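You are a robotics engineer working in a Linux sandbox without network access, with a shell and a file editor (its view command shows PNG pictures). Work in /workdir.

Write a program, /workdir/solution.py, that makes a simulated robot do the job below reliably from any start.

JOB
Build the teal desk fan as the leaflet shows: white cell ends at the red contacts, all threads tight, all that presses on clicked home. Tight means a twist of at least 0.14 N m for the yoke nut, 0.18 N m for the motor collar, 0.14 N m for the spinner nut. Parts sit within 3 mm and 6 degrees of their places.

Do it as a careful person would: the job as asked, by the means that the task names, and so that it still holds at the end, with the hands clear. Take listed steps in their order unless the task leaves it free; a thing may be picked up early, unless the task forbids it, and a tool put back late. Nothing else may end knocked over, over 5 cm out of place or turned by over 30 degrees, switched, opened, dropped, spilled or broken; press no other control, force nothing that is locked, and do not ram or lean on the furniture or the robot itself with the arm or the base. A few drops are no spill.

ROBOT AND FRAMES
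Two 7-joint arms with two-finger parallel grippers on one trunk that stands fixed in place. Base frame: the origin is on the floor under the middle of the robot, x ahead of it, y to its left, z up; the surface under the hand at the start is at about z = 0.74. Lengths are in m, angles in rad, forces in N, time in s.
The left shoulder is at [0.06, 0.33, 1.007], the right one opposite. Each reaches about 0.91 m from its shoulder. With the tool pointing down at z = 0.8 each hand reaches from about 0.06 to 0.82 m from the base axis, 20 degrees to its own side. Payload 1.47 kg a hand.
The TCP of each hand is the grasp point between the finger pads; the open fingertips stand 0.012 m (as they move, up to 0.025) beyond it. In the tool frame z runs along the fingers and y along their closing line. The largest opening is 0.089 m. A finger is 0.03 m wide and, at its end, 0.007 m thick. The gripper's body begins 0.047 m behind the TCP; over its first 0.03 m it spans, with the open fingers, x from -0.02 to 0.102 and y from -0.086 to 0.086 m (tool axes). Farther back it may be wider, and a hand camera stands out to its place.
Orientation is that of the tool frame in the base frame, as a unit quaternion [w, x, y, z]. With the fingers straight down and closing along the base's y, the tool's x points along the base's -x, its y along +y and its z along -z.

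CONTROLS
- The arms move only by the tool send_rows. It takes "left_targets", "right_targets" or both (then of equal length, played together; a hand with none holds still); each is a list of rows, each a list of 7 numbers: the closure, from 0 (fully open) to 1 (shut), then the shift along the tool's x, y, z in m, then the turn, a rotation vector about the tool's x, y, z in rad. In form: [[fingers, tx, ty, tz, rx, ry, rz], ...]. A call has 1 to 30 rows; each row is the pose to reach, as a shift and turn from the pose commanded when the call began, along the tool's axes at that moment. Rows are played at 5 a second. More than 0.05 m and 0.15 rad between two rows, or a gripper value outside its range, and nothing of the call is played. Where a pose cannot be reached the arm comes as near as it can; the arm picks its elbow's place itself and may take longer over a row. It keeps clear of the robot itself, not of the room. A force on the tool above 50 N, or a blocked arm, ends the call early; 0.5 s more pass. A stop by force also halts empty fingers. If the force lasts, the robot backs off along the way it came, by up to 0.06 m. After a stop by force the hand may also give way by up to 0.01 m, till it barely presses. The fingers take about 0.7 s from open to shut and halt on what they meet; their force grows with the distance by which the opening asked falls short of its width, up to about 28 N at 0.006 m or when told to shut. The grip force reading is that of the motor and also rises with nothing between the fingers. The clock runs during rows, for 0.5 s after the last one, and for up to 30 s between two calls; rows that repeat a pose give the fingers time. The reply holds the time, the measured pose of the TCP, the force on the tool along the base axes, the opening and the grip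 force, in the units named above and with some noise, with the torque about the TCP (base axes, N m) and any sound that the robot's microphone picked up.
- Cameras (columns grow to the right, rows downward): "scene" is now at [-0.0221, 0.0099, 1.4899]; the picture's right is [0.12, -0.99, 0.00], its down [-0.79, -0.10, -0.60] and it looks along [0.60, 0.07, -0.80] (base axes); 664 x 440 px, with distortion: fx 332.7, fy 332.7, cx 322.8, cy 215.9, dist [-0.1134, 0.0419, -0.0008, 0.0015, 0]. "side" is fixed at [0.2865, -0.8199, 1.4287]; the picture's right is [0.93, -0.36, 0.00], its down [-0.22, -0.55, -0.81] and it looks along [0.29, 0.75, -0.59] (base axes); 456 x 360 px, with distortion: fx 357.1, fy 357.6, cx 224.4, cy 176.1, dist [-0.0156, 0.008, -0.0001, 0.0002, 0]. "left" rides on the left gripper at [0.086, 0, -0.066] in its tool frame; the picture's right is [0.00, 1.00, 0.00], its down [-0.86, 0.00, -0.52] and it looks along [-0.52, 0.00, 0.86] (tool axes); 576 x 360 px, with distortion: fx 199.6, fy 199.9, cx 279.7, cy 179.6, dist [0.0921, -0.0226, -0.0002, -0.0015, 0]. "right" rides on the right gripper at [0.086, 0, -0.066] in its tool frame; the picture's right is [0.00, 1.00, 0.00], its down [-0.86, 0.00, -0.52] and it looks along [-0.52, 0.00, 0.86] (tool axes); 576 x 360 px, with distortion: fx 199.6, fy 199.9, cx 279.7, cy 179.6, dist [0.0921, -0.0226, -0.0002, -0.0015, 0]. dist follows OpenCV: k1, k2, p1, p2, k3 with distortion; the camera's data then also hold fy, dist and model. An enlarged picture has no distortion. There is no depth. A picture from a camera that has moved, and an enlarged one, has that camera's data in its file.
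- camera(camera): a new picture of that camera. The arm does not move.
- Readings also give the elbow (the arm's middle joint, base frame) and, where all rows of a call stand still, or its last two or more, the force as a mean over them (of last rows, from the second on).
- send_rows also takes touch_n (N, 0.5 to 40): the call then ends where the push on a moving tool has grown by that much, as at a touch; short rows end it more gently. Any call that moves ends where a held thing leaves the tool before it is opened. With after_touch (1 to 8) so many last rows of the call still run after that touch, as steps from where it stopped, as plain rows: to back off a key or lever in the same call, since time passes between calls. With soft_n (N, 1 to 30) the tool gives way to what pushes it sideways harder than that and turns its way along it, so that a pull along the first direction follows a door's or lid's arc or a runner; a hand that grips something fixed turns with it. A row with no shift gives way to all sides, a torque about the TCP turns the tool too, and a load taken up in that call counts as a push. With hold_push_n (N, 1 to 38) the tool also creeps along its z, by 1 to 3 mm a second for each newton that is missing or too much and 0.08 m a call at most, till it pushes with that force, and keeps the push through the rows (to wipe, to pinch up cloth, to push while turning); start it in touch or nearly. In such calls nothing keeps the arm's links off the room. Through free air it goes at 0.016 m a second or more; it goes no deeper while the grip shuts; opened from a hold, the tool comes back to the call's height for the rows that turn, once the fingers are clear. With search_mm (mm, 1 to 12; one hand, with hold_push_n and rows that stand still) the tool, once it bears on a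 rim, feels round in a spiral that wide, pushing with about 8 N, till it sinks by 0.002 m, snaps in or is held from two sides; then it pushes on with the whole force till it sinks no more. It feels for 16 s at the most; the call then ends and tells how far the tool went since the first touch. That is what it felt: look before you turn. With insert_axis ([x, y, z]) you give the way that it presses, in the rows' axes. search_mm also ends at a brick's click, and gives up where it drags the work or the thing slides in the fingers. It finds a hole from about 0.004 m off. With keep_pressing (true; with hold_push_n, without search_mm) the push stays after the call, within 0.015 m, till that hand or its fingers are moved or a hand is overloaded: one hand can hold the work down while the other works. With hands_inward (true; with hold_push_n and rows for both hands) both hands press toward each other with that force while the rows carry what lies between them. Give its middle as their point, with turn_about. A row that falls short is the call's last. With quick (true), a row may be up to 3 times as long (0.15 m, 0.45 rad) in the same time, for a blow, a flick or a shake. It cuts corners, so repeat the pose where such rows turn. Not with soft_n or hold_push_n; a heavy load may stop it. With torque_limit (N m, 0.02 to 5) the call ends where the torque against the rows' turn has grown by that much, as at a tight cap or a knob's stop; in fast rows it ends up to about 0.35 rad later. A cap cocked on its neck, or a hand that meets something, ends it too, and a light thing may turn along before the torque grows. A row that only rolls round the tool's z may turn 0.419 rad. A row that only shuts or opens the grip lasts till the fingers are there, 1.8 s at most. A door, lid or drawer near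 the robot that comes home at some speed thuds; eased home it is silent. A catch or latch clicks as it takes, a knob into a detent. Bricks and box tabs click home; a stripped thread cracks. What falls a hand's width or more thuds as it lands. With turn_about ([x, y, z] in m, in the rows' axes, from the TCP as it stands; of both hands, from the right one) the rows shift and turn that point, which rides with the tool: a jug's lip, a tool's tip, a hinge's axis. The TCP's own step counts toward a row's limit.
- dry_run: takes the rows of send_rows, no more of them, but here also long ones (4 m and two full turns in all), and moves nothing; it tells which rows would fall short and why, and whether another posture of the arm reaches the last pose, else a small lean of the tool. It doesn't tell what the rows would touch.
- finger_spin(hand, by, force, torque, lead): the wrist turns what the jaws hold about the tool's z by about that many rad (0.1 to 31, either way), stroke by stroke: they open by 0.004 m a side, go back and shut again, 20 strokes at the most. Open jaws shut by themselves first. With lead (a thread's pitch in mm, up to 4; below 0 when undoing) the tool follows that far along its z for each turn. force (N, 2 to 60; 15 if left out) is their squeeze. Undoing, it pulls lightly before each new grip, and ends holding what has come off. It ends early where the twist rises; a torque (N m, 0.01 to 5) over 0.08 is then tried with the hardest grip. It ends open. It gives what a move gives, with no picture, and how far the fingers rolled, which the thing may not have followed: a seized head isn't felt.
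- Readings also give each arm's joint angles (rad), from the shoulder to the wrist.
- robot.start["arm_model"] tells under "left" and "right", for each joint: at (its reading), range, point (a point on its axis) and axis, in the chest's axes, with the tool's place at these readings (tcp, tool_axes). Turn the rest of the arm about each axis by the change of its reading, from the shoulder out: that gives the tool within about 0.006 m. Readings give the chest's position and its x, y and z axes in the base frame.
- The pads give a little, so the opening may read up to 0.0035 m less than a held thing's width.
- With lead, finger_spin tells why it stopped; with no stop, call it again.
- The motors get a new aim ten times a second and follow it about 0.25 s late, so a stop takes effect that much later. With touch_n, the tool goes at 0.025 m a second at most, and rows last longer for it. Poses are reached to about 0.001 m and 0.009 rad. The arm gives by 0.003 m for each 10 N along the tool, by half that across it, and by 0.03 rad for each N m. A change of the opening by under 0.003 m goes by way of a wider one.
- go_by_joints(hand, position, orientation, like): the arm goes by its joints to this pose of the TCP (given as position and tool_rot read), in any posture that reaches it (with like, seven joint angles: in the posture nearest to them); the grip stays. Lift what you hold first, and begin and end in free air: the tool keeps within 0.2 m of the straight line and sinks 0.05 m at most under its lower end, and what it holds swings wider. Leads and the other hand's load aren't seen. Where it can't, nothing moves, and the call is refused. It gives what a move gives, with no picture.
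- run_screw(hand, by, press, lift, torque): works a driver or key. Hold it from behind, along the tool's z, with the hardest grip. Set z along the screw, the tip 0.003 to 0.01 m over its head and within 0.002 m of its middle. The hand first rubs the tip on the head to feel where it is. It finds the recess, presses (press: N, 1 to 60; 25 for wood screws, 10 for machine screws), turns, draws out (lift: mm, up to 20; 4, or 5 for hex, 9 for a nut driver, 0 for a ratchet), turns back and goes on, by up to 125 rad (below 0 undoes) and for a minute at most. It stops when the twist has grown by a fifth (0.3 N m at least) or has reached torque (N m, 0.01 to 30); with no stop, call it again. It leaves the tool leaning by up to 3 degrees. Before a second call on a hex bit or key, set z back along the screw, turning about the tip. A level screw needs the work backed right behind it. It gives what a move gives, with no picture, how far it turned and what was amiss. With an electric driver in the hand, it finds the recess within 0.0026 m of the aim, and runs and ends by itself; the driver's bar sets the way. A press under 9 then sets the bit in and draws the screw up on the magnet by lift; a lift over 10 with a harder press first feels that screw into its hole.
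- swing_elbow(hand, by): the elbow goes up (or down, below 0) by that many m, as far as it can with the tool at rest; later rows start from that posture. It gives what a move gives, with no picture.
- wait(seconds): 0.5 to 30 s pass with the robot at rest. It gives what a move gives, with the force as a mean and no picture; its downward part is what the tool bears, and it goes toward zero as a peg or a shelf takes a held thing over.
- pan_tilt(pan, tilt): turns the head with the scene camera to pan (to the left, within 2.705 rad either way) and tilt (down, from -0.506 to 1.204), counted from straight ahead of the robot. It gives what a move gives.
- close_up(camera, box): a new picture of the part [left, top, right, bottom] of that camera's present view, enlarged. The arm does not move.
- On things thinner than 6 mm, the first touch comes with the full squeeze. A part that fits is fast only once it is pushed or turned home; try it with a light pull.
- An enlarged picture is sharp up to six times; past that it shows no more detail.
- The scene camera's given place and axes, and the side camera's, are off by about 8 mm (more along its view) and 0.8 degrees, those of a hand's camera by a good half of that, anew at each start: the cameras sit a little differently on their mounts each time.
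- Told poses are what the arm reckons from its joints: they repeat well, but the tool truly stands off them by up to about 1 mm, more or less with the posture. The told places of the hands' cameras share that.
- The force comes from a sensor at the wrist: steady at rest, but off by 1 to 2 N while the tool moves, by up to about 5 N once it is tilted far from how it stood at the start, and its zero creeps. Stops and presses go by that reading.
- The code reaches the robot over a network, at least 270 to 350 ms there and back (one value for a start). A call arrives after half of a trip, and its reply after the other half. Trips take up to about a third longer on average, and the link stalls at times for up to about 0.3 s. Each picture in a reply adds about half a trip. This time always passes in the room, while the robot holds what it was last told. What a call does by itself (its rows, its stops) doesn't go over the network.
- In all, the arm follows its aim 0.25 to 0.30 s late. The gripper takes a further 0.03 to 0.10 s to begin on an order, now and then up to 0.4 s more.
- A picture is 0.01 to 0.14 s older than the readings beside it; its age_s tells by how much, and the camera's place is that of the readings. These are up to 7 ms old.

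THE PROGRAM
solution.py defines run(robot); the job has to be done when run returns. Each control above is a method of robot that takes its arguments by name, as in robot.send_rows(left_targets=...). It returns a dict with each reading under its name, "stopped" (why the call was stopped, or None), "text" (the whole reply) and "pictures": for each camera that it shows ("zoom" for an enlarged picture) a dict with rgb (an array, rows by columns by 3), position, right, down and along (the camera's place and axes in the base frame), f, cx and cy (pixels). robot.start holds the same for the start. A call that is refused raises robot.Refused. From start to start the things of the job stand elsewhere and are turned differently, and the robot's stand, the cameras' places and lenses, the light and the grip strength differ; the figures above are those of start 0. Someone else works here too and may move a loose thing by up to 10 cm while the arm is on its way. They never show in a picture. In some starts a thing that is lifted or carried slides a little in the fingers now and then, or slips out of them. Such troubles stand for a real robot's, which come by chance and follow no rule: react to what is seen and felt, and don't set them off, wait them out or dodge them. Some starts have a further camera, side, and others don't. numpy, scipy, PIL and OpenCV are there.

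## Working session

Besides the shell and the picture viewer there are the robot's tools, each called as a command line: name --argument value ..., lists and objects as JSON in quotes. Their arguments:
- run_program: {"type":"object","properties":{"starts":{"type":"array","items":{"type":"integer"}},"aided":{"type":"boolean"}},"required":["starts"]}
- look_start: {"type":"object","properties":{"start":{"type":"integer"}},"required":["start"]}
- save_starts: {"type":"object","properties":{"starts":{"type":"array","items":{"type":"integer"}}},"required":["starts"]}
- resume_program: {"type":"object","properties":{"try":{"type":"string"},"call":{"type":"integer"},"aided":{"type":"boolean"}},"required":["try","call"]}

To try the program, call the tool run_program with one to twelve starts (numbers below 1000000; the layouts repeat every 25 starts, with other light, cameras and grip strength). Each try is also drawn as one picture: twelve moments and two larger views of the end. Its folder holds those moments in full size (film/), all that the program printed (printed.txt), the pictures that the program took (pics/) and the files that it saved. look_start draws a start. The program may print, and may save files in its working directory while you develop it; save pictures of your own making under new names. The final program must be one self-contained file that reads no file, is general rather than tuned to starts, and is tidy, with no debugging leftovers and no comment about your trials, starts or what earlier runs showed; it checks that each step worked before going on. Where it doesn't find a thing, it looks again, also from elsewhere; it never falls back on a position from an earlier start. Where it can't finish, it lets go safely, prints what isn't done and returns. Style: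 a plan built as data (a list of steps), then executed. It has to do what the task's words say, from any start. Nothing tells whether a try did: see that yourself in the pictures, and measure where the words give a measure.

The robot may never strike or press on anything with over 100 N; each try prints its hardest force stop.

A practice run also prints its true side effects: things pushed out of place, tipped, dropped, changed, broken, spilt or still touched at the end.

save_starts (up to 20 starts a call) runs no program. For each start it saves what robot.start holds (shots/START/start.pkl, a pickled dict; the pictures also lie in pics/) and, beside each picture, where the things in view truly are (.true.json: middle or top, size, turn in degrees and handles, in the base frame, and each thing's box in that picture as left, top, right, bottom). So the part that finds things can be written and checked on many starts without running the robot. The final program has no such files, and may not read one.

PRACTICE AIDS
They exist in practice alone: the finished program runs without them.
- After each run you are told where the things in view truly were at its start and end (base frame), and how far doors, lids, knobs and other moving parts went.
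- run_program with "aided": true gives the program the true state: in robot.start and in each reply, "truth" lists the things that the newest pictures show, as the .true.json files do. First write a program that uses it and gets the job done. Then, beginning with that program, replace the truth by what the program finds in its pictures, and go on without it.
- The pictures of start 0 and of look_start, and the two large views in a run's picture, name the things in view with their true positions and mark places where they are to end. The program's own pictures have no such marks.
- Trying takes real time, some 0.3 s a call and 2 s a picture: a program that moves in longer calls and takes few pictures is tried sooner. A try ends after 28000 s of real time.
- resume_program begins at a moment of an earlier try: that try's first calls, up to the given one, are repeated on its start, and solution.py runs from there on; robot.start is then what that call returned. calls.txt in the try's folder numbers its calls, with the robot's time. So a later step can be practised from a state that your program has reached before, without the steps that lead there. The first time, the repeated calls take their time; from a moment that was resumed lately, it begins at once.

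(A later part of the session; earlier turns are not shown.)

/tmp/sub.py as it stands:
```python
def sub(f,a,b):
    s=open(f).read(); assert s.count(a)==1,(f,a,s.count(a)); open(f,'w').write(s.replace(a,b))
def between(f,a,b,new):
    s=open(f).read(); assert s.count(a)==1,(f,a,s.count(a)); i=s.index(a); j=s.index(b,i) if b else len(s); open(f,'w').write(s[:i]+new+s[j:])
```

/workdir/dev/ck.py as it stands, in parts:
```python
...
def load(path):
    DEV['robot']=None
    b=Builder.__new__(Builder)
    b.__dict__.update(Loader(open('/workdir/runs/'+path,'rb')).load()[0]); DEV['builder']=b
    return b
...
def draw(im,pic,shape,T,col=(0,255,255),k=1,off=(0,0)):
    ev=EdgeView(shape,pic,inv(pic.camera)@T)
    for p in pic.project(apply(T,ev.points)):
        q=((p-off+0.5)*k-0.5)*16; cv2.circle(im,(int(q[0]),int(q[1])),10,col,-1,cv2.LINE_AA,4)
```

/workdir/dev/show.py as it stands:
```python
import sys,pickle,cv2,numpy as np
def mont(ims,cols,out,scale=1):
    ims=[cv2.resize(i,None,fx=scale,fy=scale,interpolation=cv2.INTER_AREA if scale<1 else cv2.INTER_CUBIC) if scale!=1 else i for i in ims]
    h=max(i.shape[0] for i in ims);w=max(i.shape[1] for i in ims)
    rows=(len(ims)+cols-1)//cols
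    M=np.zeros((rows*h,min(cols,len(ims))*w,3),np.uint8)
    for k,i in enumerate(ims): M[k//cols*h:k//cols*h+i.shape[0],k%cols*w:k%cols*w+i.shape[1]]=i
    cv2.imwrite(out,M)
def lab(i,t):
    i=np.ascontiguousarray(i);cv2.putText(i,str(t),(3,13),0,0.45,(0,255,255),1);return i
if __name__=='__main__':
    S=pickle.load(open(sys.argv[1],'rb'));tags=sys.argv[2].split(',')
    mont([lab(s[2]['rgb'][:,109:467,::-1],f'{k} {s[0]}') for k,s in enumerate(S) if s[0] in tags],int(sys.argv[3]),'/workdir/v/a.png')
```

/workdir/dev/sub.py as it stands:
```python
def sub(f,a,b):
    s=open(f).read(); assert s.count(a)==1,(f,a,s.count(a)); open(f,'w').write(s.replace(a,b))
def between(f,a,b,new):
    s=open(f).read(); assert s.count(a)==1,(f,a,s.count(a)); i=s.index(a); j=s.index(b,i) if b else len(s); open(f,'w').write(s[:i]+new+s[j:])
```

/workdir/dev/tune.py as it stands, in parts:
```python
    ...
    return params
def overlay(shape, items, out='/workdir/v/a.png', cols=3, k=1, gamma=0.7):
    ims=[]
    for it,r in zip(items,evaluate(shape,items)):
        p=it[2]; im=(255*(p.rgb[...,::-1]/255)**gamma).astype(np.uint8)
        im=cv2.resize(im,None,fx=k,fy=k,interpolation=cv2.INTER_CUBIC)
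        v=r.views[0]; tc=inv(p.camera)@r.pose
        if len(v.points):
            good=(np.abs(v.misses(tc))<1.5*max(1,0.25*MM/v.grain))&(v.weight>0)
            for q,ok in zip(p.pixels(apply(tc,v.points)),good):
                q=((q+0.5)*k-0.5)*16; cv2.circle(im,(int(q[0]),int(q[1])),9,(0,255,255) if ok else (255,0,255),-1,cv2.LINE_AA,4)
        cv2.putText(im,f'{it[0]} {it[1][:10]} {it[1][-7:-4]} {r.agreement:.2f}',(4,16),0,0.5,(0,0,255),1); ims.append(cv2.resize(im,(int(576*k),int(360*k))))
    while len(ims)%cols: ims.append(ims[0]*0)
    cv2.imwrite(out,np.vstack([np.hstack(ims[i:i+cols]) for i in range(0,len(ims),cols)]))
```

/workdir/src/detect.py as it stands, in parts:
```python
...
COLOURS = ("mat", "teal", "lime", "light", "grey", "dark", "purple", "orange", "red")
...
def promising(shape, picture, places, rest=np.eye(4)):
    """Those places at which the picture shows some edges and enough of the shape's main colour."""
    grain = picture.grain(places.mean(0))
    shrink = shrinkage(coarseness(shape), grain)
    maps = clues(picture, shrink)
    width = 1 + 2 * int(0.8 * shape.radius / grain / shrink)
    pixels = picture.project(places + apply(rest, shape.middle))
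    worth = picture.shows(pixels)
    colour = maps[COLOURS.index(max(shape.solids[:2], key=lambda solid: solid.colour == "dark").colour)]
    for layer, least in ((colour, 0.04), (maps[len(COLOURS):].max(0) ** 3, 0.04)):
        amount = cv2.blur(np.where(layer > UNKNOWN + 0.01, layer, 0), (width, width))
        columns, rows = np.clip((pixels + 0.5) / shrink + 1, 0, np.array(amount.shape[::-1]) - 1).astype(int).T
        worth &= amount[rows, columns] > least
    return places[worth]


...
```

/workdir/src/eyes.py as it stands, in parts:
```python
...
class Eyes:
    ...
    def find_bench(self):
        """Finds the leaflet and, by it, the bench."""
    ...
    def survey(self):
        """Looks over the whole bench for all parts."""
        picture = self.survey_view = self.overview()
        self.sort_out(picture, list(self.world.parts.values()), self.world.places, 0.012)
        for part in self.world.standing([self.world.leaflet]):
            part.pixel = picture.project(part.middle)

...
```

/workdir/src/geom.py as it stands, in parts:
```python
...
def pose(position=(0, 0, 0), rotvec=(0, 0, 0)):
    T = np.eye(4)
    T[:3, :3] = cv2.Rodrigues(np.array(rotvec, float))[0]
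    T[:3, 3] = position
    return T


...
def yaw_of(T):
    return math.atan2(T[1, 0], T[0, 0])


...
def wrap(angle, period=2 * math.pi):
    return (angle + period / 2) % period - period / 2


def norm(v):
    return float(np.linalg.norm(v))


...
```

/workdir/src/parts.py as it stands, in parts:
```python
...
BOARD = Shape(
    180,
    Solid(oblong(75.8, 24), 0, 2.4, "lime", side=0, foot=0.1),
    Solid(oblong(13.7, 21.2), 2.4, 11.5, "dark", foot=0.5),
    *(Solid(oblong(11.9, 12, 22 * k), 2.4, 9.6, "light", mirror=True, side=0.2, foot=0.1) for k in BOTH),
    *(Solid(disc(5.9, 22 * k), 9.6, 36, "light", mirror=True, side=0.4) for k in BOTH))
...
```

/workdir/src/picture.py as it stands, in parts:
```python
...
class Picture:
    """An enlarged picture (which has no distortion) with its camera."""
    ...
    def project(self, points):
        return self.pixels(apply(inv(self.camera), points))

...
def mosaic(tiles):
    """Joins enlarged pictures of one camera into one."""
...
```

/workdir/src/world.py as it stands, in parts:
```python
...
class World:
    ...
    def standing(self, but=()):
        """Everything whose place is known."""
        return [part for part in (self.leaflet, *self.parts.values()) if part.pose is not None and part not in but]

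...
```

```bash
cd /workdir/runs; for s in 5 4; do echo ==== $s; grep -vE "\] (seen|press)" 016_start$s/log.txt | cut -c1-220 | head -60; done
```

```text
==== 5
[0 0s] CHECKPOINT 0 call 0 real 0 
[0 0s] === STEP 0 survey of the bench 
[10 9s] CHECKPOINT 1 call 10 real 65 
[10 9s] === STEP 1 base 
[16 9s] candidate shell 0.37 [ 0.72 -0.59  0.76] 0.00 
[16 9s] candidate shell 0.37 [ 0.71 -0.59  0.76] 0.00 
[16 9s] candidate shell 0.35 [ 0.75 -0.59  0.76] 0.00 
[24 59s] spot base 0.80 #1
[24 59s] spot base 0.84 #2
[24 59s] spot base 0.79 #3
[24 59s] spot base 0.84 #4
[24 59s] calibrate right 0.80 [  2.08  -2.01  -2.3  -18.93  -0.49   2.62] 
[25 59s] spot collar 0.84 #5
[25 59s] spot knob1 0.96 #6
[25 59s] spot clip1 0.85 #7
[25 59s] site [0.38 0.04 0.74] [] 
[34 82s] spot base 0.72 #8
[34 82s] spot base 0.77 #9
[34 82s] spot base 0.71 #10
[34 82s] spot base 0.76 #11
[34 82s] calibrate left 0.76 [  1.09  -0.8   -7.52 -11.57   0.53   0.14] 
[35 82s] spot cell1 0.75 #12
[35 82s] spot cell2 0.42 #13
[35 82s] spot rack 0.65 #14
[35 82s] spot knob2 0.94 #15
[37 89s] spot base 0.88 #16
[39 91s] last look base 0.81 0.77 0.93 [ 0.32  0.67  0.    0.    0.   -0.88] #17
[41 95s] shut base 72.80 73.30 [0.  0.2 0.1] None 
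[45 102s] held base 0.51 [ 0.21  0.26 -0.59  0.05  6.22  1.27] SLID 0.81 [ 0.28  0.3  -0.22 -2.57 73.95 -1.69] #18
[47 105s] set down [ 1.23 -1.32 17.44] [-0.5  0.6  1.3] 
[49 108s] CHECKPOINT 2 call 49 real 145 
[49 108s] === STEP 2 weight 
[56 111s] candidate shell 0.37 [ 0.73 -0.58  0.76] 0.00 
[56 111s] candidate shell 0.36 [ 0.69 -0.58  0.76] 0.00 
[56 111s] candidate shell 0.36 [ 0.74 -0.58  0.76] 0.00 
[58 117s] candidate shell 0.37 [0.42 0.16 0.76] 0.00 
[58 117s] candidate shell 0.36 [0.47 0.12 0.76] 0.00 
[58 117s] candidate shell 0.34 [0.4  0.12 0.76] 0.00 
[60 122s] candidate shell 0.38 [0.29 0.14 0.76] 0.00 
[60 122s] candidate shell 0.35 [0.29 0.1  0.76] 0.00 
[60 122s] candidate shell 0.34 [0.32 0.14 0.76] 0.00 
[62 128s] candidate shell 0.43 [ 0.49 -0.04  0.76] 0.00 
[62 128s] candidate shell 0.37 [0.5  0.02 0.76] 0.00 
[62 128s] candidate shell 0.37 [ 0.47 -0.04  0.76] 0.00 
[64 132s] candidate shell 0.38 [0.27 0.06 0.76] 0.00 
[64 132s] candidate shell 0.35 [0.25 0.03 0.76] 0.00 
[64 132s] candidate shell 0.35 [ 0.27 -0.    0.76] 0.00 
[66 134s] candidate shell 0.39 [0.51 0.14 0.76] 0.00 
[66 134s] candidate shell 0.38 [0.5  0.13 0.76] 0.00 
[66 134s] candidate shell 0.35 [0.52 0.09 0.76] 0.00 
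[68 138s] candidate shell 0.40 [0.32 0.27 0.76] 0.00 
[68 138s] candidate shell 0.38 [0.29 0.21 0.76] 0.00 
[68 138s] candidate shell 0.37 [0.26 0.23 0.76] 0.00 
[71 143s] candidate shell 0.19 [ 0.22 -0.14  0.76] 0.00 
[71 143s] candidate shell 0.18 [ 0.22 -0.17  0.76] 0.00 
[71 143s] candidate shell 0.18 [ 0.22 -0.18  0.76] 0.00 
[74 149s] candidate shell 0.43 [0.43 0.23 0.76] 0.00 
[74 149s] candidate shell 0.40 [0.44 0.26 0.76] 0.00 
[74 149s] candidate shell 0.39 [0.43 0.22 0.76] 0.00 
[80 162s] candidate shell 0.38 [0.64 0.01 0.76] 0.00 
==== 4
[0 0s] CHECKPOINT 0 call 0 real 0 
[0 0s] === STEP 0 survey of the bench 
[10 9s] CHECKPOINT 1 call 10 real 74 
[10 9s] === STEP 1 base 
[16 9s] candidate shell 0.38 [ 0.56 -0.57  0.76] 0.00 
[16 9s] candidate shell 0.38 [ 0.71 -0.56  0.76] 0.00 
[16 9s] candidate shell 0.35 [ 0.74 -0.56  0.76] 0.00 
[24 61s] spot base 0.80 #1
[24 61s] spot base 0.74 #2
[24 61s] spot base 0.75 #3
[24 61s] spot base 0.80 #4
[24 61s] calibrate left 0.76 [ 3.15  3.16 -3.54 -3.37  4.76 -2.34] 
[25 61s] spot cell1 0.80 #5
[25 61s] spot motor 0.73 #6
[25 61s] spot nut 0.90 #7
[25 61s] site [0.41 0.01 0.74] [] 
[34 85s] spot base 0.88 #8
[34 85s] spot base 0.85 #9
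[34 85s] spot base 0.84 #10
[34 85s] spot base 0.85 #11
[34 85s] calibrate right 0.76 [-0.75  2.35 -0.63  1.64 -2.92 -5.06] 
[37 93s] spot base 0.86 #12
[37 93s] spot weight1 0.98 #13
[39 95s] last look base 0.79 0.77 0.93 [ 0.72 -0.31  0.    0.    0.    0.13] #14
[41 99s] shut base 72.80 73.30 [-0.4 -0.3  0.3] None 
[44 102s] held base 0.76 [ 0.43  0.15 -0.41  0.15 -2.62 -0.95] free 0.76 [ 0.46  0.15 -0.5   0.48 -4.94 -0.99] #15
[46 106s] set down [ 2.39  2.51 17.41] [-1.1  0.5  1. ] 
[48 109s] CHECKPOINT 2 call 48 real 155 
[48 109s] === STEP 2 weight 
[55 112s] candidate shell 0.38 [ 0.74 -0.58  0.76] 0.00 
[55 112s] candidate shell 0.36 [ 0.77 -0.58  0.76] 0.00 
[55 112s] candidate shell 0.36 [ 0.57 -0.58  0.76] 0.00 
[57 119s] candidate shell 0.18 [ 0.22 -0.03  0.76] 0.00 
[57 119s] candidate shell 0.16 [ 0.24 -0.05  0.76] 0.00 
[57 119s] candidate shell 0.15 [ 0.21 -0.01  0.76] 0.00 
[59 123s] candidate shell 0.18 [0.23 0.07 0.76] 0.00 
[59 123s] candidate shell 0.18 [0.22 0.09 0.76] 0.00 
[59 123s] candidate shell 0.18 [0.21 0.06 0.76] 0.00 
[61 129s] candidate shell 0.15 [0.25 0.04 0.76] 0.00 
[61 129s] candidate shell 0.15 [0.23 0.02 0.76] 0.00 
[61 129s] candidate shell 0.13 [ 0.24 -0.01  0.76] 0.00 
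[65 135s] candidate shell 0.21 [0.24 0.06 0.76] 0.00 
[65 135s] candidate shell 0.18 [0.22 0.06 0.76] 0.00 
[65 135s] candidate shell 0.18 [ 0.22 -0.06  0.76] 0.00 
[68 141s] candidate shell 0.23 [0.49 0.08 0.76] 0.00 
[68 141s] candidate shell 0.22 [ 0.54 -0.14  0.76] 0.00 
[68 141s] candidate shell 0.18 [ 0.54 -0.13  0.76] 0.00 
[70 144s] candidate shell 0.23 [ 0.35 -0.14  0.76] 0.00 
[70 144s] candidate shell 0.20 [ 0.41 -0.08  0.76] 0.00 
[70 144s] candidate shell 0.19 [ 0.22 -0.16  0.76] 0.00 
[73 150s] candidate shell 0.47 [0.54 0.11 0.76] 0.00 
[75 152s] spot shell 0.52 #16
[75 152s] candidate shell 0.46 [0.54 0.11 0.76] 0.00 
[75 152s] candidate shell 0.43 [0.5  0.13 0.76] 0.00 
[77 154s] candidate shell 0.22 [0.83 0.17 0.76] 0.00 
[77 154s] candidate shell 0.20 [0.83 0.16 0.76] 0.00 
[77 154s] candidate shell 0.19 [0.83 0.13 0.76] 0.00 
[79 158s] candidate shell 0.33 [0.38 0.17 0.76] 0.00 
[79 158s] candidate shell 0.26 [0.4  0.17 0.76] 0.00 
[79 158s] candidate shell 0.19 [0.24 0.14 0.76] 0.00 
```

```bash
cd /workdir/dev; ls -lt | head -40; grep -E "\] seen" ../runs/016_start5/log.txt | cut -c1-60 | tr '\n' ';'; ls ../runs | head -50
```

```text
total 128
-rw-r--r-- 1 agent agent 1668 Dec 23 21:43 x_reach.py
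-rw-r--r-- 1 agent agent 1076 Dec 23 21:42 build.py
-rw-r--r-- 1 agent agent 4958 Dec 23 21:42 hooks.py
-rw-r--r-- 1 agent agent  363 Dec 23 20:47 t.py
-rw-r--r-- 1 agent agent 2532 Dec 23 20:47 tune.py
-rw-r--r-- 1 agent agent 1680 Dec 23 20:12 x2.py
-rw-r--r-- 1 agent agent  915 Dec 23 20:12 xlib.py
-rw-r--r-- 1 agent agent 1534 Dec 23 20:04 x1.py
-rw-r--r-- 1 agent agent  538 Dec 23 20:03 rep.py
-rw-r--r-- 1 agent agent  278 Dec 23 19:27 sub.py
-rw-r--r-- 1 agent agent 1381 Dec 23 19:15 ck.py
-rw-r--r-- 1 agent agent 1192 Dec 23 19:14 servo.py
-rw-r--r-- 1 agent agent  679 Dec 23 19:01 tcal.py
-rw-r--r-- 1 agent agent  774 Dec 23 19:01 lib.py
-rw-r--r-- 1 agent agent 1115 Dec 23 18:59 tik.py
-rw-r--r-- 1 agent agent 3022 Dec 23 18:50 tdet.py
-rw-r--r-- 1 agent agent  347 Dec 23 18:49 tab.py
-rw-r--r-- 1 agent agent  693 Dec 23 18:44 leaf.py
-rw-r--r-- 1 agent agent  599 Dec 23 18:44 room.py
-rw-r--r-- 1 agent agent  791 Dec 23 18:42 chroma.py
-rw-r--r-- 1 agent agent  293 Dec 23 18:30 cal3.pkl
-rw-r--r-- 1 agent agent 4296 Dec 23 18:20 meas.py
-rw-r--r-- 1 agent agent  980 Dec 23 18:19 rect.py
-rw-r--r-- 1 agent agent  814 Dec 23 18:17 show.py
-rw-r--r-- 1 agent agent 4328 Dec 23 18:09 base.py
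-rw-r--r-- 1 agent agent  355 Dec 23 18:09 px.py
-rw-r--r-- 1 agent agent 1287 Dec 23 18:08 kin.py
-rw-r--r-- 1 agent agent 1808 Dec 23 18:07 lay.py
-rw-r--r-- 1 agent agent  653 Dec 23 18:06 mont.py
[10 9s] seen base 0.78 ;[10 9s] seen drum 0.84 ;[10 9s] seen grille 0.75 ;[10 9s] seen yoke 0.92 ;[10 9s] seen impeller 0.92 ;[10 9s] seen cell1 0.85 ;[10 9s] seen cell2 0.72 ;[10 9s] seen rack 0.72 ;[10 9s] seen weight1 0.98 ;[10 9s] seen weight2 0.98 ;[10 9s] seen knob1 0.94 ;[10 9s] seen knob2 0.94 ;[10 9s] seen board 0.94 ;[10 9s] seen collar 0.92 ;[10 9s] seen cap 0.90 ;[10 9s] seen nut 0.88 ;[10 9s] seen motor 0.84 ;[10 9s] seen clip1 0.82 ;[10 9s] seen clip2 0.77 ;[10 9s] seen spinner 0.77 ;003_start3
004_start3
005_start3
006_start3
007_start0
007_start1
007_start10
007_start11
007_start12
007_start2
007_start4
007_start5
007_start6
007_start7
007_start8
007_start9
008_start0
008_start1
008_start3
008_start4
009_start0
009_start1
009_start3
009_start4
010_start0
010_start1
010_start3
010_start4
011_start0
012_start0
013_start0
014_start2
014_start5
014_start6
014_start7
015_start7
016_start2
016_start4
016_start5
016_start7
```

```bash
cd /workdir/dev; cat tdet.py lib.py; ls ../runs/007_start0/pics | head -30; ls ../runs/016_start5/pics | head -24 | tr '\n' ' '; cd ../runs; for s in 7 2; do echo ==== $s; grep -vE "\] (seen|press|candidate)" 016_start$s/log.txt | cut -c1-200 | head -70; done
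```

```text
from lib import *
BIG=[('base',BASE,'desk fan base'),('shell',SHELL,'base shell'),('drum',DRUM,'fan drum'),('grille',GRILLE,None),('yoke',YOKE,'fan yoke'),('impeller',IMPELLER,'desk fan impeller'),('cell',CELL,'fan cell'),('cell',CELL,'fan cell'),('rack',RACK,None)]
SMALL=[('board',BOARD,'dial board'),('collar',COLLAR,None),('motor',MOTOR,'fan motor'),('spinner',SPINNER,None),('nut',NUT,'yoke nut'),('knob',KNOB,'control knob'),('knob',KNOB,'control knob'),('cap',CAP,None),('weight',WEIGHT,'steel weight'),('weight',WEIGHT,'steel weight'),('clip',CLIP,'pivot clip'),('clip',CLIP,'pivot clip')]
run=sys.argv[1]
for s in map(int,sys.argv[2:]):
    V=pickle.load(open(f'../runs/{run}_start{s}/V.pkl','rb')); t=time.time()
    cast=colour_cast(V['full']['rgb'])
    w=Picture(V['wide'],cast=cast)
    T=search(LEAFLET,w,grid((0.85,0,TABLE_Z),0.25,0.01),yaws=[-0.04,0,0.04],keep=1)[0]
    lf=fit(LEAFLET,[w],T,on_level(LEAFLET),0.02); w.screen(LEAFLET,lf.pose)
    T=search(BENCH,w,grid(apply(lf.pose,[-0.21,0,0]),0.1,0.01),yaws=[-0.02,0,0.02],keep=1)[0]
    bf=fit(BENCH,[w],T,on_level(BENCH),0.02)
    pic=Picture(mosaic(V['zooms']),cast=cast); im=pic.rgb[...,::-1].astype(np.uint8).copy()
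    draw(im,pic,LEAFLET,lf.pose);draw(im,pic,BENCH,bf.pose); pic.screen(LEAFLET,lf.pose)
    out=f'start {s} cast {cast:.2f} leaf {lf.agreement:.2f} {(inv(bf.pose)@lf.pose)[:2,3]} bench {bf.agreement:.2f} {bf.pose[:2,3]} {math.degrees(yaw_of(bf.pose)):.1f}\n   '
    def places(shape):
        step=1.5*coarseness(shape); xy=np.mgrid[-0.39:0.36:step,-0.57:0.57:step].reshape(2,-1).T
        return apply(bf.pose,np.c_[xy,np.zeros(len(xy))])
    errs=[]
    def take(name,shape,tn,f):
        global out
        draw(im,pic,shape,f.pose); cv2.putText(im,f'{name} {f.score:.2f}',tuple(int(x) for x in pic.project(f.pose[:3,3])+(8,18)),0,0.4,(255,0,255),1)
        pic.screen(shape,f.pose); e=''
        tr=[x for x in V['truth'] if x['name']==tn]
        if tr:
            x=min(tr,key=lambda x:norm(x['centre'][:2]-f.pose[:2,3])); d=(f.pose[:2,3]-x['centre'][:2])*1000; a=math.degrees(wrap(yaw_of(f.pose)-math.radians(x['yaw']),shape.period or 1e-9))
            if (norm(d-np.median(errs,0))>12 if errs else 0) or (abs(a)>6 and name!='impeller'): e=f' ERR{d.round()},{a:.0f}'
            errs.append(d)
        out+=f'{name} {f.score:.2f}{e} '
    for name,shape,tn in BIG:
        take(name,shape,tn,sightings(shape,pic,places(shape))[0])
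    cands={shape:sightings(shape,pic,places(shape),keep=6) for shape in {x[1] for x in SMALL}}
    left=list(SMALL)
    while left:
        for shape in {x[1] for x in left}:
            for f in cands[shape]: f.score=score(shape,pic,f)
        item,f=max(((x,f) for x in left for f in cands[x[1]]),key=lambda z:z[1].score)
        take(*item,f); left.remove(item)
    rest=max((score(sh,pic,f),[x[0] for x in SMALL if x[1] is sh][0]) for sh in cands for f in cands[sh])
    print(out,'| rest',round(rest[0],2),rest[1],'t',round(time.time()-t))
    cv2.imwrite(f'/workdir/v/det{s}.png',im)
import sys,pickle,os,time
sys.path.insert(0,'/workdir/dev')
for f in ('geom','shape','parts','picture','detect','arm','world','eyes'): exec(compile(open(f'/workdir/src/{f}.py').read(),f'/workdir/src/{f}.py','exec'))
from show import mont,lab
np.set_printoptions(precision=3,suppress=True,linewidth=170)
def draw(im,pic,shape,T,col=(0,255,255),k=1,off=(0,0)):
    ev=EdgeView(shape,pic,inv(pic.camera)@T)
    for p in pic.project(apply(T,ev.points)):
        q=((p-off+0.5)*k-0.5)*16; cv2.circle(im,(int(q[0]),int(q[1])),8,col,-1,cv2.LINE_AA,4)
def trace(*a): print(*[round(x,3) if isinstance(x,float) else x for x in a if not isinstance(x,(Fit,Picture,Shape))])
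class R: pass
def fake(s):
    r=R(); r.start=pickle.load(open(f'/workdir/shots/{s}/start.pkl','rb')); return r
000_left.json
000_left.png
000_right.json
000_right.png
000_scene.json
000_scene.png
000_side.json
000_side.png
005_scene.json
005_scene.png
006_zoom.json
006_zoom.png
007_zoom.json
007_zoom.png
008_zoom.json
008_zoom.png
009_zoom.json
009_zoom.png
010_zoom.json
010_zoom.png
011_zoom.json
011_zoom.png
012_zoom.json
012_zoom.png
000_left.json 000_left.png 000_right.json 000_right.png 000_scene.json 000_scene.png 000_side.json 000_side.png 005_zoom.json 005_zoom.png 006_zoom.json 006_zoom.png 007_zoom.json 007_zoom.png 008_zoom.json 008_zoom.png 009_zoom.json 009_zoom.png 010_zoom.json 010_zoom.png 011_zoom.json 011_zoom.png 012_zoom.json 012_zoom.png ==== 7
[0 0s] CHECKPOINT 0 call 0 real 0 
[0 0s] === STEP 0 survey of the bench 
[10 9s] CHECKPOINT 1 call 10 real 79 
[10 9s] === STEP 1 base 
[24 62s] spot base 0.74 #1
[24 62s] spot base 0.68 #2
[24 62s] spot base 0.72 #3
[24 62s] spot base 0.66 #4
[24 62s] calibrate right 0.72 [-0.16 -1.26  4.88 -7.43 -7.   -7.06] 
[25 62s] spot knob1 1.00 #5
[25 62s] spot knob2 0.96 #6
[25 62s] spot weight1 0.98 #7
[25 62s] spot clip2 0.85 #8
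[25 62s] site [0.38 0.   0.74] ['weight1'] 
[34 86s] spot base 0.87 #9
[34 86s] spot base 0.85 #10
[34 86s] spot base 0.84 #11
[34 86s] spot base 0.82 #12
[34 86s] calibrate left 0.77 [  1.46  -0.23  -0.5  -11.85   2.21  -8.77] 
[35 86s] spot cell2 0.88 #13
[35 86s] spot board 0.94 #14
[37 95s] spot weight1 1.00 #15
[39 97s] last look weight1 0.99 0.90 1.00 [ 0.14  0.03  0.    0.    0.   -1.3 ] #16
[41 101s] shut weight1 11.80 12.00 [0.1 0.4 0.3] None 
[45 105s] held weight1 0.93 [-1.04  0.02 -0.46  0.03 -2.73  4.47] free 0.98 [-0.94 -0.02 -0.74  4.28 -6.87  5.57] #17
[47 109s] set down [ 4.84 -0.88 25.36] [-1.1  0.7  3. ] 
[51 115s] spot base 0.90 #18
[51 115s] spot rack 0.92 #19
[53 117s] last look base 0.83 0.79 0.93 [ 0.35 -0.12  0.    0.    0.   -1.39] #20
[55 122s] shut base 72.90 73.30 [ 0.3  0.2 -0.1] None 
[60 127s] held base 0.80 [-0.65 -0.13 -0.39 -0.36 -2.18  1.54] free 0.80 [-0.65 -0.13 -0.39 -0.36 -2.18  1.54] #21
[62 132s] set down [0.15 0.18 0.38] [ 0.   0.3 -0.4] 
[64 134s] CHECKPOINT 2 call 64 real 185 
[64 134s] === STEP 2 weight 
[143 286s] spot weight1 0.25 #22
[143 286s] TROUBLE the weight1 is not where it was seen 
[152 299s] spot weight1 0.23 #23
[154 301s] spot weight1 0.53 #24
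[157 308s] spot weight1 0.05 #25
[159 310s] spot weight1 0.37 #26
[164 318s] spot weight1 0.64 #27
[166 322s] spot weight1 0.29 #28
[166 322s] TROUBLE the weight1 is not where it was seen 
[175 334s] spot weight1 0.20 #29
[177 336s] spot weight1 0.55 #30
[180 343s] spot weight1 0.05 #31
[182 346s] spot weight1 0.24 #32
[187 355s] spot weight1 0.62 #33
[189 359s] spot weight1 0.23 #34
[189 359s] TROUBLE the weight1 is not where it was seen 
[198 371s] spot weight1 0.25 #35
[200 373s] spot weight1 0.56 #36
[203 380s] spot weight1 0.05 #37
[205 382s] spot weight1 0.37 #38
[210 391s] spot weight1 0.63 #39
[212 394s] spot weight1 0.24 #40
[212 394s] TROUBLE the weight1 is not where it was seen 
[221 407s] spot weight1 0.25 #41
[223 409s] spot weight1 0.54 #42
[226 415s] spot weight1 0.35 #43
[228 417s] spot weight1 0.39 #44
[233 426s] spot weight1 0.63 #45
[235 429s] spot weight1 0.23 #46
[235 429s] TROUBLE the weight1 is not where it was seen 
[244 442s] spot weight1 0.23 #47
[246 444s] spot weight1 0.56 #48
[249 450s] spot weight1 0.35 #49
[251 453s] spot weight1 0.43 #50
[256 461s] spot weight1 0.64 #51
[258 465s] spot weight1 0.25 #52
==== 2
[0 0s] CHECKPOINT 0 call 0 real 0 
[0 0s] === STEP 0 survey of the bench 
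[10 9s] CHECKPOINT 1 call 10 real 74 
[10 9s] === STEP 1 base 
[24 60s] spot base 0.71 #1
[24 60s] spot base 0.74 #2
[24 60s] spot base 0.78 #3
[24 60s] spot base 0.75 #4
[24 60s] calibrate left 0.76 [ 2.85  1.89  6.47 -4.06 -8.3   5.04] 
[25 60s] spot board 0.89 #5
[25 60s] spot nut 0.90 #6
[25 60s] spot clip2 0.78 #7
[25 60s] site [0.41 0.03 0.74] ['board'] 
[27 70s] spot board 0.16 #8
[27 70s] TROUBLE the board is not where it was seen 
[95 176s] spot board 0.97 #9
[95 176s] site [0.41 0.03 0.74] ['board'] 
[97 178s] spot board 0.96 #10
[99 180s] last look board 0.93 0.72 1.00 [-0.17 -0.34  0.    0.    0.    0.62] #11
[101 185s] shut board 50.00 49.70 [-0.2  0.2 -0.1] None 
[106 191s] held board 0.67 [ 0.82 -0.26 -0.35  0.13 -0.41  1.22] free 0.67 [ 1.03 -0.27 -0.55 -0.45 -9.02  1.44] #12
[108 194s] set down [0.23 0.   0.35] [-0.1  0.3  0.1] 
[112 200s] spot base 0.83 #13
[114 202s] last look base 0.76 0.74 0.93 [-0.18 -0.02  0.    0.    0.   -0.1 ] #14
[116 206s] shut base 72.90 73.30 [-0.1  0.3 -0.2] None 
[120 211s] held base 0.76 [ 0.67 -0.23 -0.63 -0.13 -2.9   2.28] free 0.77 [ 0.71 -0.24 -0.73 -0.25 -5.4   2.57] #15
[122 215s] set down [0.46 0.07 0.73] [-0.1  0.   0. ] 
[133 234s] spot base 0.75 #16
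[133 234s] spot base 0.69 #17
[133 234s] spot base 0.74 #18
[133 234s] spot base 0.70 #19
[133 234s] calibrate right 0.72 [-0.42  2.97  6.83 -2.47  1.63 -0.3 ] 
[134 234s] CHECKPOINT 2 call 134 real 291 
[134 234s] === STEP 2 weight 
[219 394s] leaflet  0.41 [-3.71 -4.22  0.    0.    0.    5.66] #20
[221 404s] spot yoke 0.91 #21
[221 404s] spot cell1 0.18 #22
[221 404s] spot collar 0.44 #23
[221 404s] spot spinner 0.95 #24
[221 404s] spot cap 0.78 #25
[221 404s] spot weight2 0.98 #26
[223 408s] last look yoke 0.84 0.77 0.98 [-0.28 -0.04  0.    0.    0.   -0.1 ] #27
[225 413s] shut yoke 8.10 8.00 [ 0.5 -0.6  0.9] None 
[229 417s] held yoke 0.88 [ 0.42  0.66 -1.06  1.91 -7.16  0.9 ] free 0.89 [ 0.62  0.66 -1.2   2.76 -7.91  0.68] #28
[231 421s] set down [ 0.82 -0.47  1.27] [ 1.  -0.6  0.5] 
[235 428s] spot weight2 0.97 #29
[237 430s] last look weight2 0.91 0.75 1.00 [-0.09  0.18  0.    0.    0.   -1.73] #30
[239 435s] shut weight2 64.00 64.00 [ 1.1 -0.3  1. ] None 
[244 443s] held weight2 0.86 [-0.21  0.21 -0.9  -0.06 -6.67  0.73] free 0.95 [  0.55   0.12  -1.61  -0.3  -20.16   3.18] #31
[246 447s] set down [ 0.48 -0.07  1.04] [ 0.9 -0.9  0.7] 
[250 451s] spot weight2 0.98 #32
[252 453s] last look weight2 0.96 0.79 1.00 [-0.47 -0.01  0.    0.    0.   -4.16] #33
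[254 457s] shut weight2 64.00 64.00 [0.5 0.2 0.5] None 
[259 464s] held weight2 0.94 [-1.15  0.65 -0.26  0.02  3.41 -0.15] free 0.97 [-0.82  0.81 -0.54  0.84  9.58  1.02] #34
[260 464s] locate base 0.71 0.64 [ 0.47  0.22  0.    0.    0.   -0.71] 0.77 #35
[262 469s] lower [ 0.1  -0.18  1.97] [ 0.5  0.3 -0.6] [] None 
[268 475s] height 0.27 
[272 479s] locate weight2 0.93 0.88 [ 0.31 -0.54  0.    0.    0.    0.09] 1.43 #36
[272 479s] after weight2 [  -52.11    14.54     4.      -0.      -0.   -3141.51] [] 
[272 479s] CHECKPOINT 3 call 272 real 522 
[272 479s] === STEP 3 weight 
[275 485s] spot weight1 0.99 #37
[277 488s] last look weight1 0.94 0.76 1.00 [-0.35  0.04  0.    0.    0.   -1.  ] #38
[279 492s] shut weight1 64.00 64.00 [ 0.9 -2.8  3. ] None 
[283 500s] held weight1 0.73 [-2.43  0.06  0.88  0.12 -3.3  -2.66] SLID 0.99 [  -3.05    0.      1.55    0.28 -188.83   -5.01] #39
[285 503s] set down [-0.33 -0.31 -1.62] [ 2.2 -2.8  1.6] 
[292 513s] spot weight1 0.96 #40
[294 516s] last look weight1 0.84 0.44 1.00 [-0.08 -0.04  0.    0.    0.    5.6 ] #41
[296 519s] shut weight1 11.80 12.00 [-0.3 -0.3  2.2] None 
[299 523s] held weight1 0.69 [ 0.16  0.88 -0.19  0.04 -2.31  2.06] free 0.79 [ -2.43   0.97   1.8    2.71 -43.49   8.57] #42
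```

```bash
cd /workdir/src; PYTHONPATH=../dev python - <<'EOF'
from sub import *
sub('detect.py','''    colour = maps[COLOURS.index(max(shape.solids[:2], key=lambda solid: solid.colour == "dark").colour)]
''','''    colour = maps[COLOURS.index("dark" if shape is BOARD else shape.solids[0].colour)]
''')
EOF
cd ../dev; cat > tsurvey.py <<'EOF'
exec(open('/workdir/dev/ck.py').read())
import glob,json,time
NAMES=dict(base='desk fan base',shell='base shell',drum='fan drum',yoke='fan yoke',impeller='desk fan impeller',cell='fan cell',board='dial board',motor='fan motor',nut='yoke nut',knob='control knob',weight='steel weight',clip='pivot clip')
def loadpic(f):
    d=json.load(open(f[:-3]+'json')); d['rgb']=cv2.imread(f)[...,::-1]; return d
class Fake:
    def __init__(s,run):
        s.start=dict(pictures=dict(scene=loadpic(f'/workdir/runs/{run}/pics/000_scene.png')))
        if os.path.exists(f'/workdir/runs/{run}/V.pkl'):
            V=pickle.load(open(f'/workdir/runs/{run}/V.pkl','rb')); s.pics=[V['wide']]+list(V['zooms'])
        else: s.pics=[loadpic(f) for f in sorted(glob.glob(f'/workdir/runs/{run}/pics/*zoom.png'))[:7]]
    def pan_tilt(s,**k): pass
    def close_up(s,**k): return dict(pictures=dict(zoom=s.pics.pop(0)))
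SEEN=[]
def trace(*a):
    if a[0]=='seen': SEEN.append(a[1:3])
for run in sys.argv[1:]:
    t=time.time(); SEEN.clear()
    r=Fake(run); w=World(); e=Eyes(r,w); e.find_bench()
    if len(r.pics)!=6:
        tiles=r.pics; e.overview=lambda: Picture(mosaic(tiles),e.scene.correction,e.scene.cast)
    e.survey()
    s=int(run.split('start')[1])%25
    tr=json.load(open(f'/workdir/shots/{s}/pics/000_scene.true.json'))['things']
    errs={}
    for p in w.standing([w.leaflet]):
        c=[x for x in tr if x['name']==NAMES.get(p.name.rstrip('12'))]
        if c:
            x=min(c,key=lambda x:norm(x['centre'][:2]-p.pose[:2,3])); errs[p.name]=((p.pose[:2,3]-x['centre'][:2])*1000,math.degrees(wrap(yaw_of(p.pose)-math.radians(x['yaw']),p.shape.period or 1e-9)))
    med=np.median([v[0] for v in errs.values()],0)
    bad={k:(v[0].round(),round(v[1])) for k,v in errs.items() if norm(v[0]-med)>12 or abs(v[1])>6 and k!='impeller'}
    print(run,'missing',[p.name for p in w.parts.values() if p.pose is None],'low',[(n,round(v,2)) for n,v in sorted(SEEN,key=lambda x:x[1])[:3]],'bad',bad,round(time.time()-t),flush=True)
EOF
(OMP_NUM_THREADS=1 python tsurvey.py 007_start{0,1,2,4,5,6,7,8} > /tmp/s1.txt 2>&1 &  OMP_NUM_THREADS=1 python tsurvey.py 007_start{9,10,11,12} 016_start{2,4,5,7} > /tmp/s2.txt 2>&1; wait); cat /tmp/s1.txt /tmp/s2.txt
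```

```text
007_start0 missing [] low [('cell2', 0.48), ('clip2', 0.68), ('drum', 0.7)] bad {'motor': (array([ 2., 14.]), -15)} 23
007_start1 missing [] low [('shell', 0.74), ('cell2', 0.75), ('grille', 0.76)] bad {} 9
007_start2 missing [] low [('cell2', 0.62), ('drum', 0.73), ('weight2', 0.76)] bad {} 9
007_start4 missing [] low [('cell2', 0.7), ('grille', 0.71), ('board', 0.71)] bad {'impeller': (array([-32.,   7.]), 32)} 11
007_start5 missing [] low [('cell2', 0.72), ('rack', 0.74), ('grille', 0.76)] bad {} 10
007_start6 missing [] low [('cell2', 0.62), ('drum', 0.79), ('rack', 0.79)] bad {} 8
007_start7 missing [] low [('drum', 0.64), ('motor', 0.72), ('grille', 0.73)] bad {} 14
007_start8 missing [] low [('spinner', 0.65), ('board', 0.74), ('cell2', 0.74)] bad {} 11
007_start9 missing [] low [('shell', 0.69), ('grille', 0.71), ('cell2', 0.72)] bad {'drum': (array([15.,  3.]), -1), 'impeller': (array([10.,  9.]), 29), 'cell2': (array([-5., -4.]), -9)} 23
007_start10 missing [] low [('drum', 0.7), ('cell2', 0.71), ('rack', 0.74)] bad {} 11
007_start11 missing [] low [('base', 0.81), ('nut', 0.82), ('shell', 0.82)] bad {'motor': (array([20., -3.]), -6)} 11
007_start12 missing ['cap'] low [('drum', 0.77), ('shell', 0.8), ('cell2', 0.8)] bad {} 9
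016_start2 missing [] low [('cell2', 0.61), ('drum', 0.73), ('base', 0.78)] bad {} 10
016_start4 missing [] low [('cell2', 0.69), ('board', 0.7), ('grille', 0.71)] bad {'impeller': (array([-32.,   7.]), 32)} 10
016_start5 missing [] low [('cell2', 0.72), ('rack', 0.72), ('grille', 0.75)] bad {} 10
016_start7 missing [] low [('drum', 0.61), ('motor', 0.73), ('grille', 0.74)] bad {} 13
```

```bash
cd /workdir/dev; cat > /tmp/v1.py <<'EOF'
import sys; runs=sys.argv[1:]; sys.argv=sys.argv[:1]
exec(open('/workdir/dev/tsurvey.py').read())
ims=[]
for run in runs:
    r=Fake(run); w=World(); e=Eyes(r,w); e.find_bench()
    if len(r.pics)!=6:
        tiles=r.pics; e.overview=lambda: Picture(mosaic(tiles),e.scene.correction,e.scene.cast)
    e.survey(); pic=e.survey_view; im=pic.rgb[...,::-1].astype(np.uint8).copy(); pic.screens=[]
    for p in w.standing([w.leaflet]):
        draw(im,pic,p.shape,p.pose); cv2.putText(im,p.name,tuple(int(x) for x in pic.project(p.pose[:3,3])+(8,18)),0,0.5,(255,0,255),1)
    ims.append(cv2.resize(im,(1400,int(1400*im.shape[0]/im.shape[1])),interpolation=cv2.INTER_AREA))
cv2.imwrite('/workdir/v/a.png',np.vstack(ims))
EOF
python /tmp/v1.py 016_start4 007_start12
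```

```text
(no output)
```

View /workdir/v/a.png

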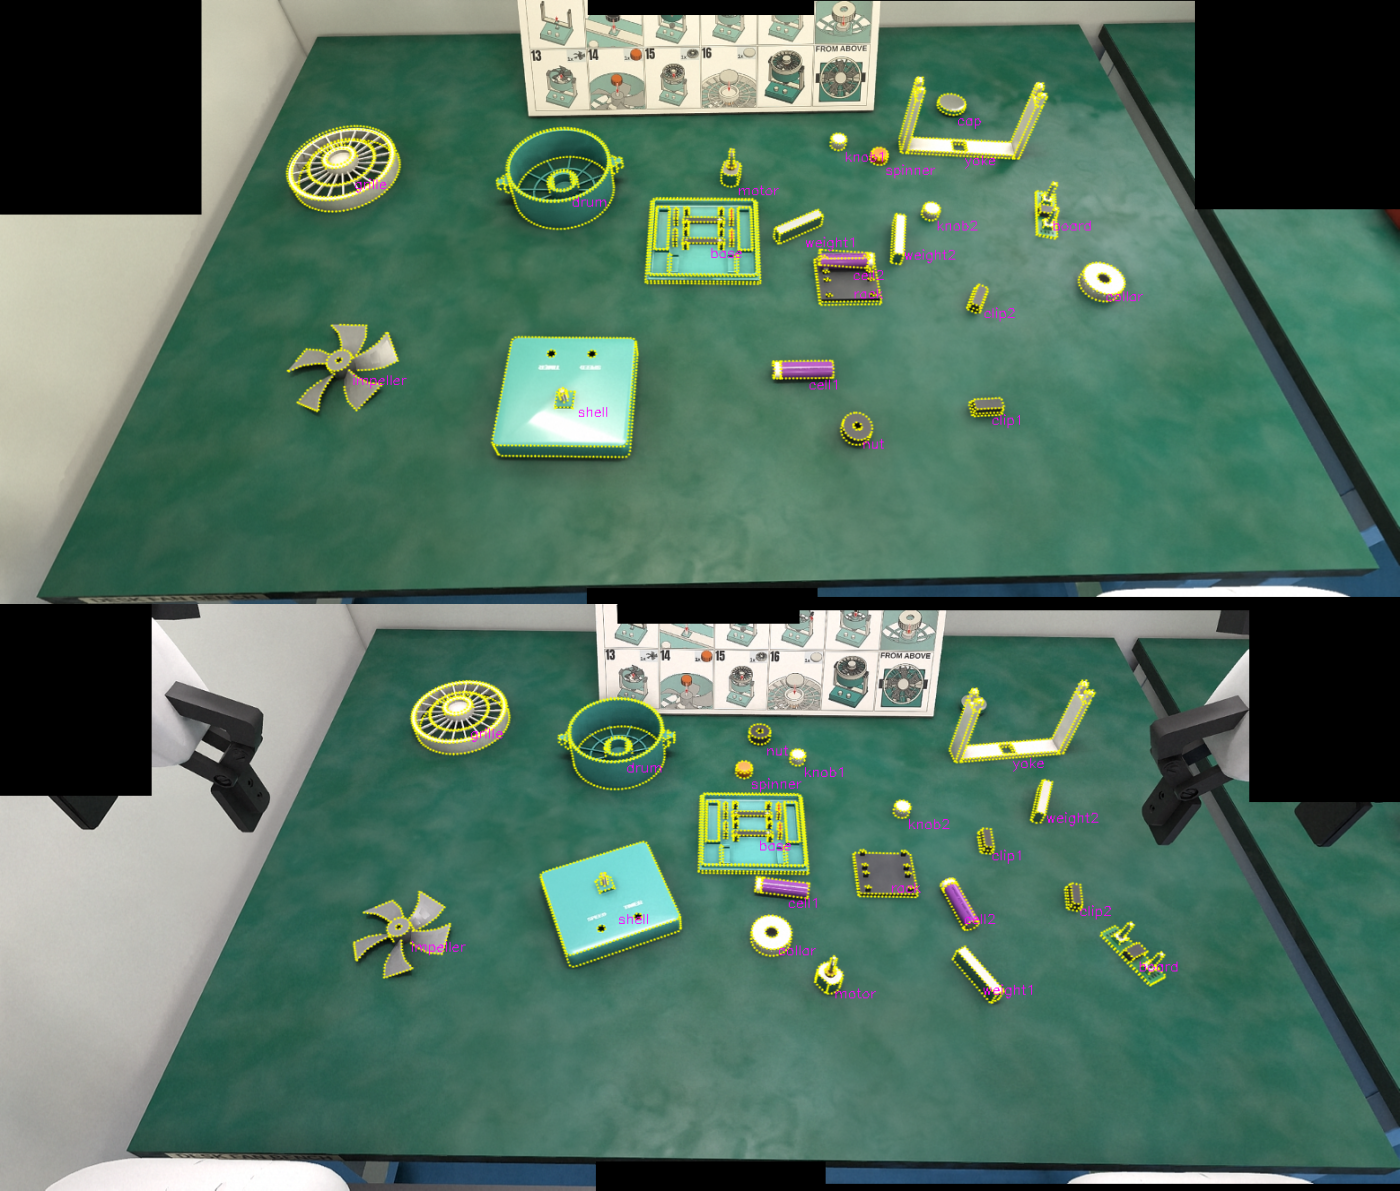

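```bash
cd /workdir/runs; for d in 0{08,09,10,11,12,13,14,16}_*; do [ -f $d/log.txt ] || continue; echo "$d picks $(grep -c '\] shut' $d/log.txt): $(grep -E '\] shut|slipped|SLID' $d/log.txt | awk '/\] shut/{n++; t=$2; next} /slipped/{printf "[#%d %s %s->%s] ", n,$5,t,$2; next} {printf "(slid #%d %s) ", n, $4}')"; done; grep -vE "\] (seen|press|candidate)" 016_start4/log.txt | cut -c1-170 | grep -B8 -A14 slipped
```

```text
008_start0 picks 4: 
008_start1 picks 4: 
008_start3 picks 4: 
008_start4 picks 8: 
009_start0 picks 4: 
009_start1 picks 1: 
009_start3 picks 2: 
009_start4 picks 1: 
010_start0 picks 25: (slid #17 clip2) (slid #18 clip1) 
010_start1 picks 39: (slid #3 weight1) (slid #14 clip2) (slid #15 clip1) (slid #16 clip1) 
010_start3 picks 19: (slid #3 weight2) (slid #16 clip1) (slid #17 clip2) 
010_start4 picks 10: [#1 base 85s]->89s]] (slid #2 weight1) (slid #3 weight2) [#8 knob2 282s]->287s]] 
011_start0 picks 1: 
012_start0 picks 1: 
013_start0 picks 15: (slid #10 clip2) (slid #11 clip1) 
014_start2 picks 9: (slid #5 weight2) (slid #5 weight2) (slid #6 weight2) (slid #6 weight2) (slid #7 weight2) (slid #7 weight2) (slid #8 weight2) (slid #8 weight2) (slid #9 weight2) 
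014_start5 picks 17: (slid #3 weight2) (slid #9 shell) (slid #9 shell) (slid #17 clip1) 
014_start6 picks 26: (slid #1 base) (slid #2 weight1) [#2 weight1 107s]->134s]] [#3 weight1 155s]->156s]] (slid #6 weight2) (slid #16 clip1) 
014_start7 picks 23: (slid #5 weight2) 
016_start2 picks 11: (slid #6 weight1) (slid #10 cell2) 
016_start4 picks 8: (slid #2 weight1) (slid #3 weight1) (slid #4 weight1) [#5 weight1 354s]->357s]] (slid #6 weight2) (slid #7 weight2) (slid #8 weight2) 
016_start5 picks 9: (slid #1 base) (slid #3 weight2) (slid #4 weight2) (slid #7 weight2) 
016_start7 picks 2: 
[186 327s] locate base 0.09 0.63 [12.68  4.13  0.    0.    0.   73.72] 2.77 #34
[189 332s] held weight1 0.75 [ 0.68  0.23 -0.34 -0.03 -7.62  0.86] SLID 0.94 [  2.01  -0.16  -1.68   2.26 -35.42   3.9 ] #35
[191 336s] set down [-0.03 -0.14  2.37] [ 0.  -0.3  0.1] 
[200 341s] fan base 0.35 [-103.72   70.08    0.      0.      0.   -244.08] #36
[200 341s] TROUBLE the base is not where it was 
[202 347s] spot weight1 0.97 #37
[204 349s] last look weight1 0.94 0.72 1.00 [-0.13  0.12  0.    0.    0.    3.4 ] #38
[206 354s] shut weight1 64.00 64.00 [-0.4 -0.4  0.4] None 
[208 357s] TROUBLE the weight1 has slipped out of the fingers 
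[218 369s] spot weight2 0.98 #39
[218 369s] spot knob2 0.86 #40
[218 369s] spot clip2 0.59 #41
[220 371s] last look weight2 0.96 0.84 1.00 [-0.38 -0.04  0.    0.    0.    2.83] #42
[222 375s] shut weight2 64.00 64.00 [-0.5 -0.4  0.3] None 
[226 380s] held weight2 0.94 [ 0.07  0.04 -0.46  0.52  2.9  -7.82] free 0.98 [ 0.48  0.14 -0.82  0.47  9.22 -8.27] #43
[227 380s] locate base 0.06 0.62 [ 11.55   7.33   0.     0.     0.   189.95] 3.53 #44
[230 385s] held weight2 0.79 [ 0.82  0.21 -0.41  0.17 -6.53 -2.15] SLID 0.94 [  2.16  -0.23  -1.88  -0.24 -27.91   1.25] #45
[232 388s] set down [0.04 0.4  2.59] [0.  0.  0.1] 
[241 394s] fan base 0.35 [-89.91  75.87   0.     0.     0.   106.12] #46
[241 394s] TROUBLE the base is not where it was 
[243 400s] spot weight2 0.96 #47
[245 403s] last look weight2 0.93 0.68 1.00 [-0.1  -0.05  0.    0.    0.    3.34] #48
[247 408s] shut weight2 64.00 64.00 [-1.4 -0.6  2.5] None 
```

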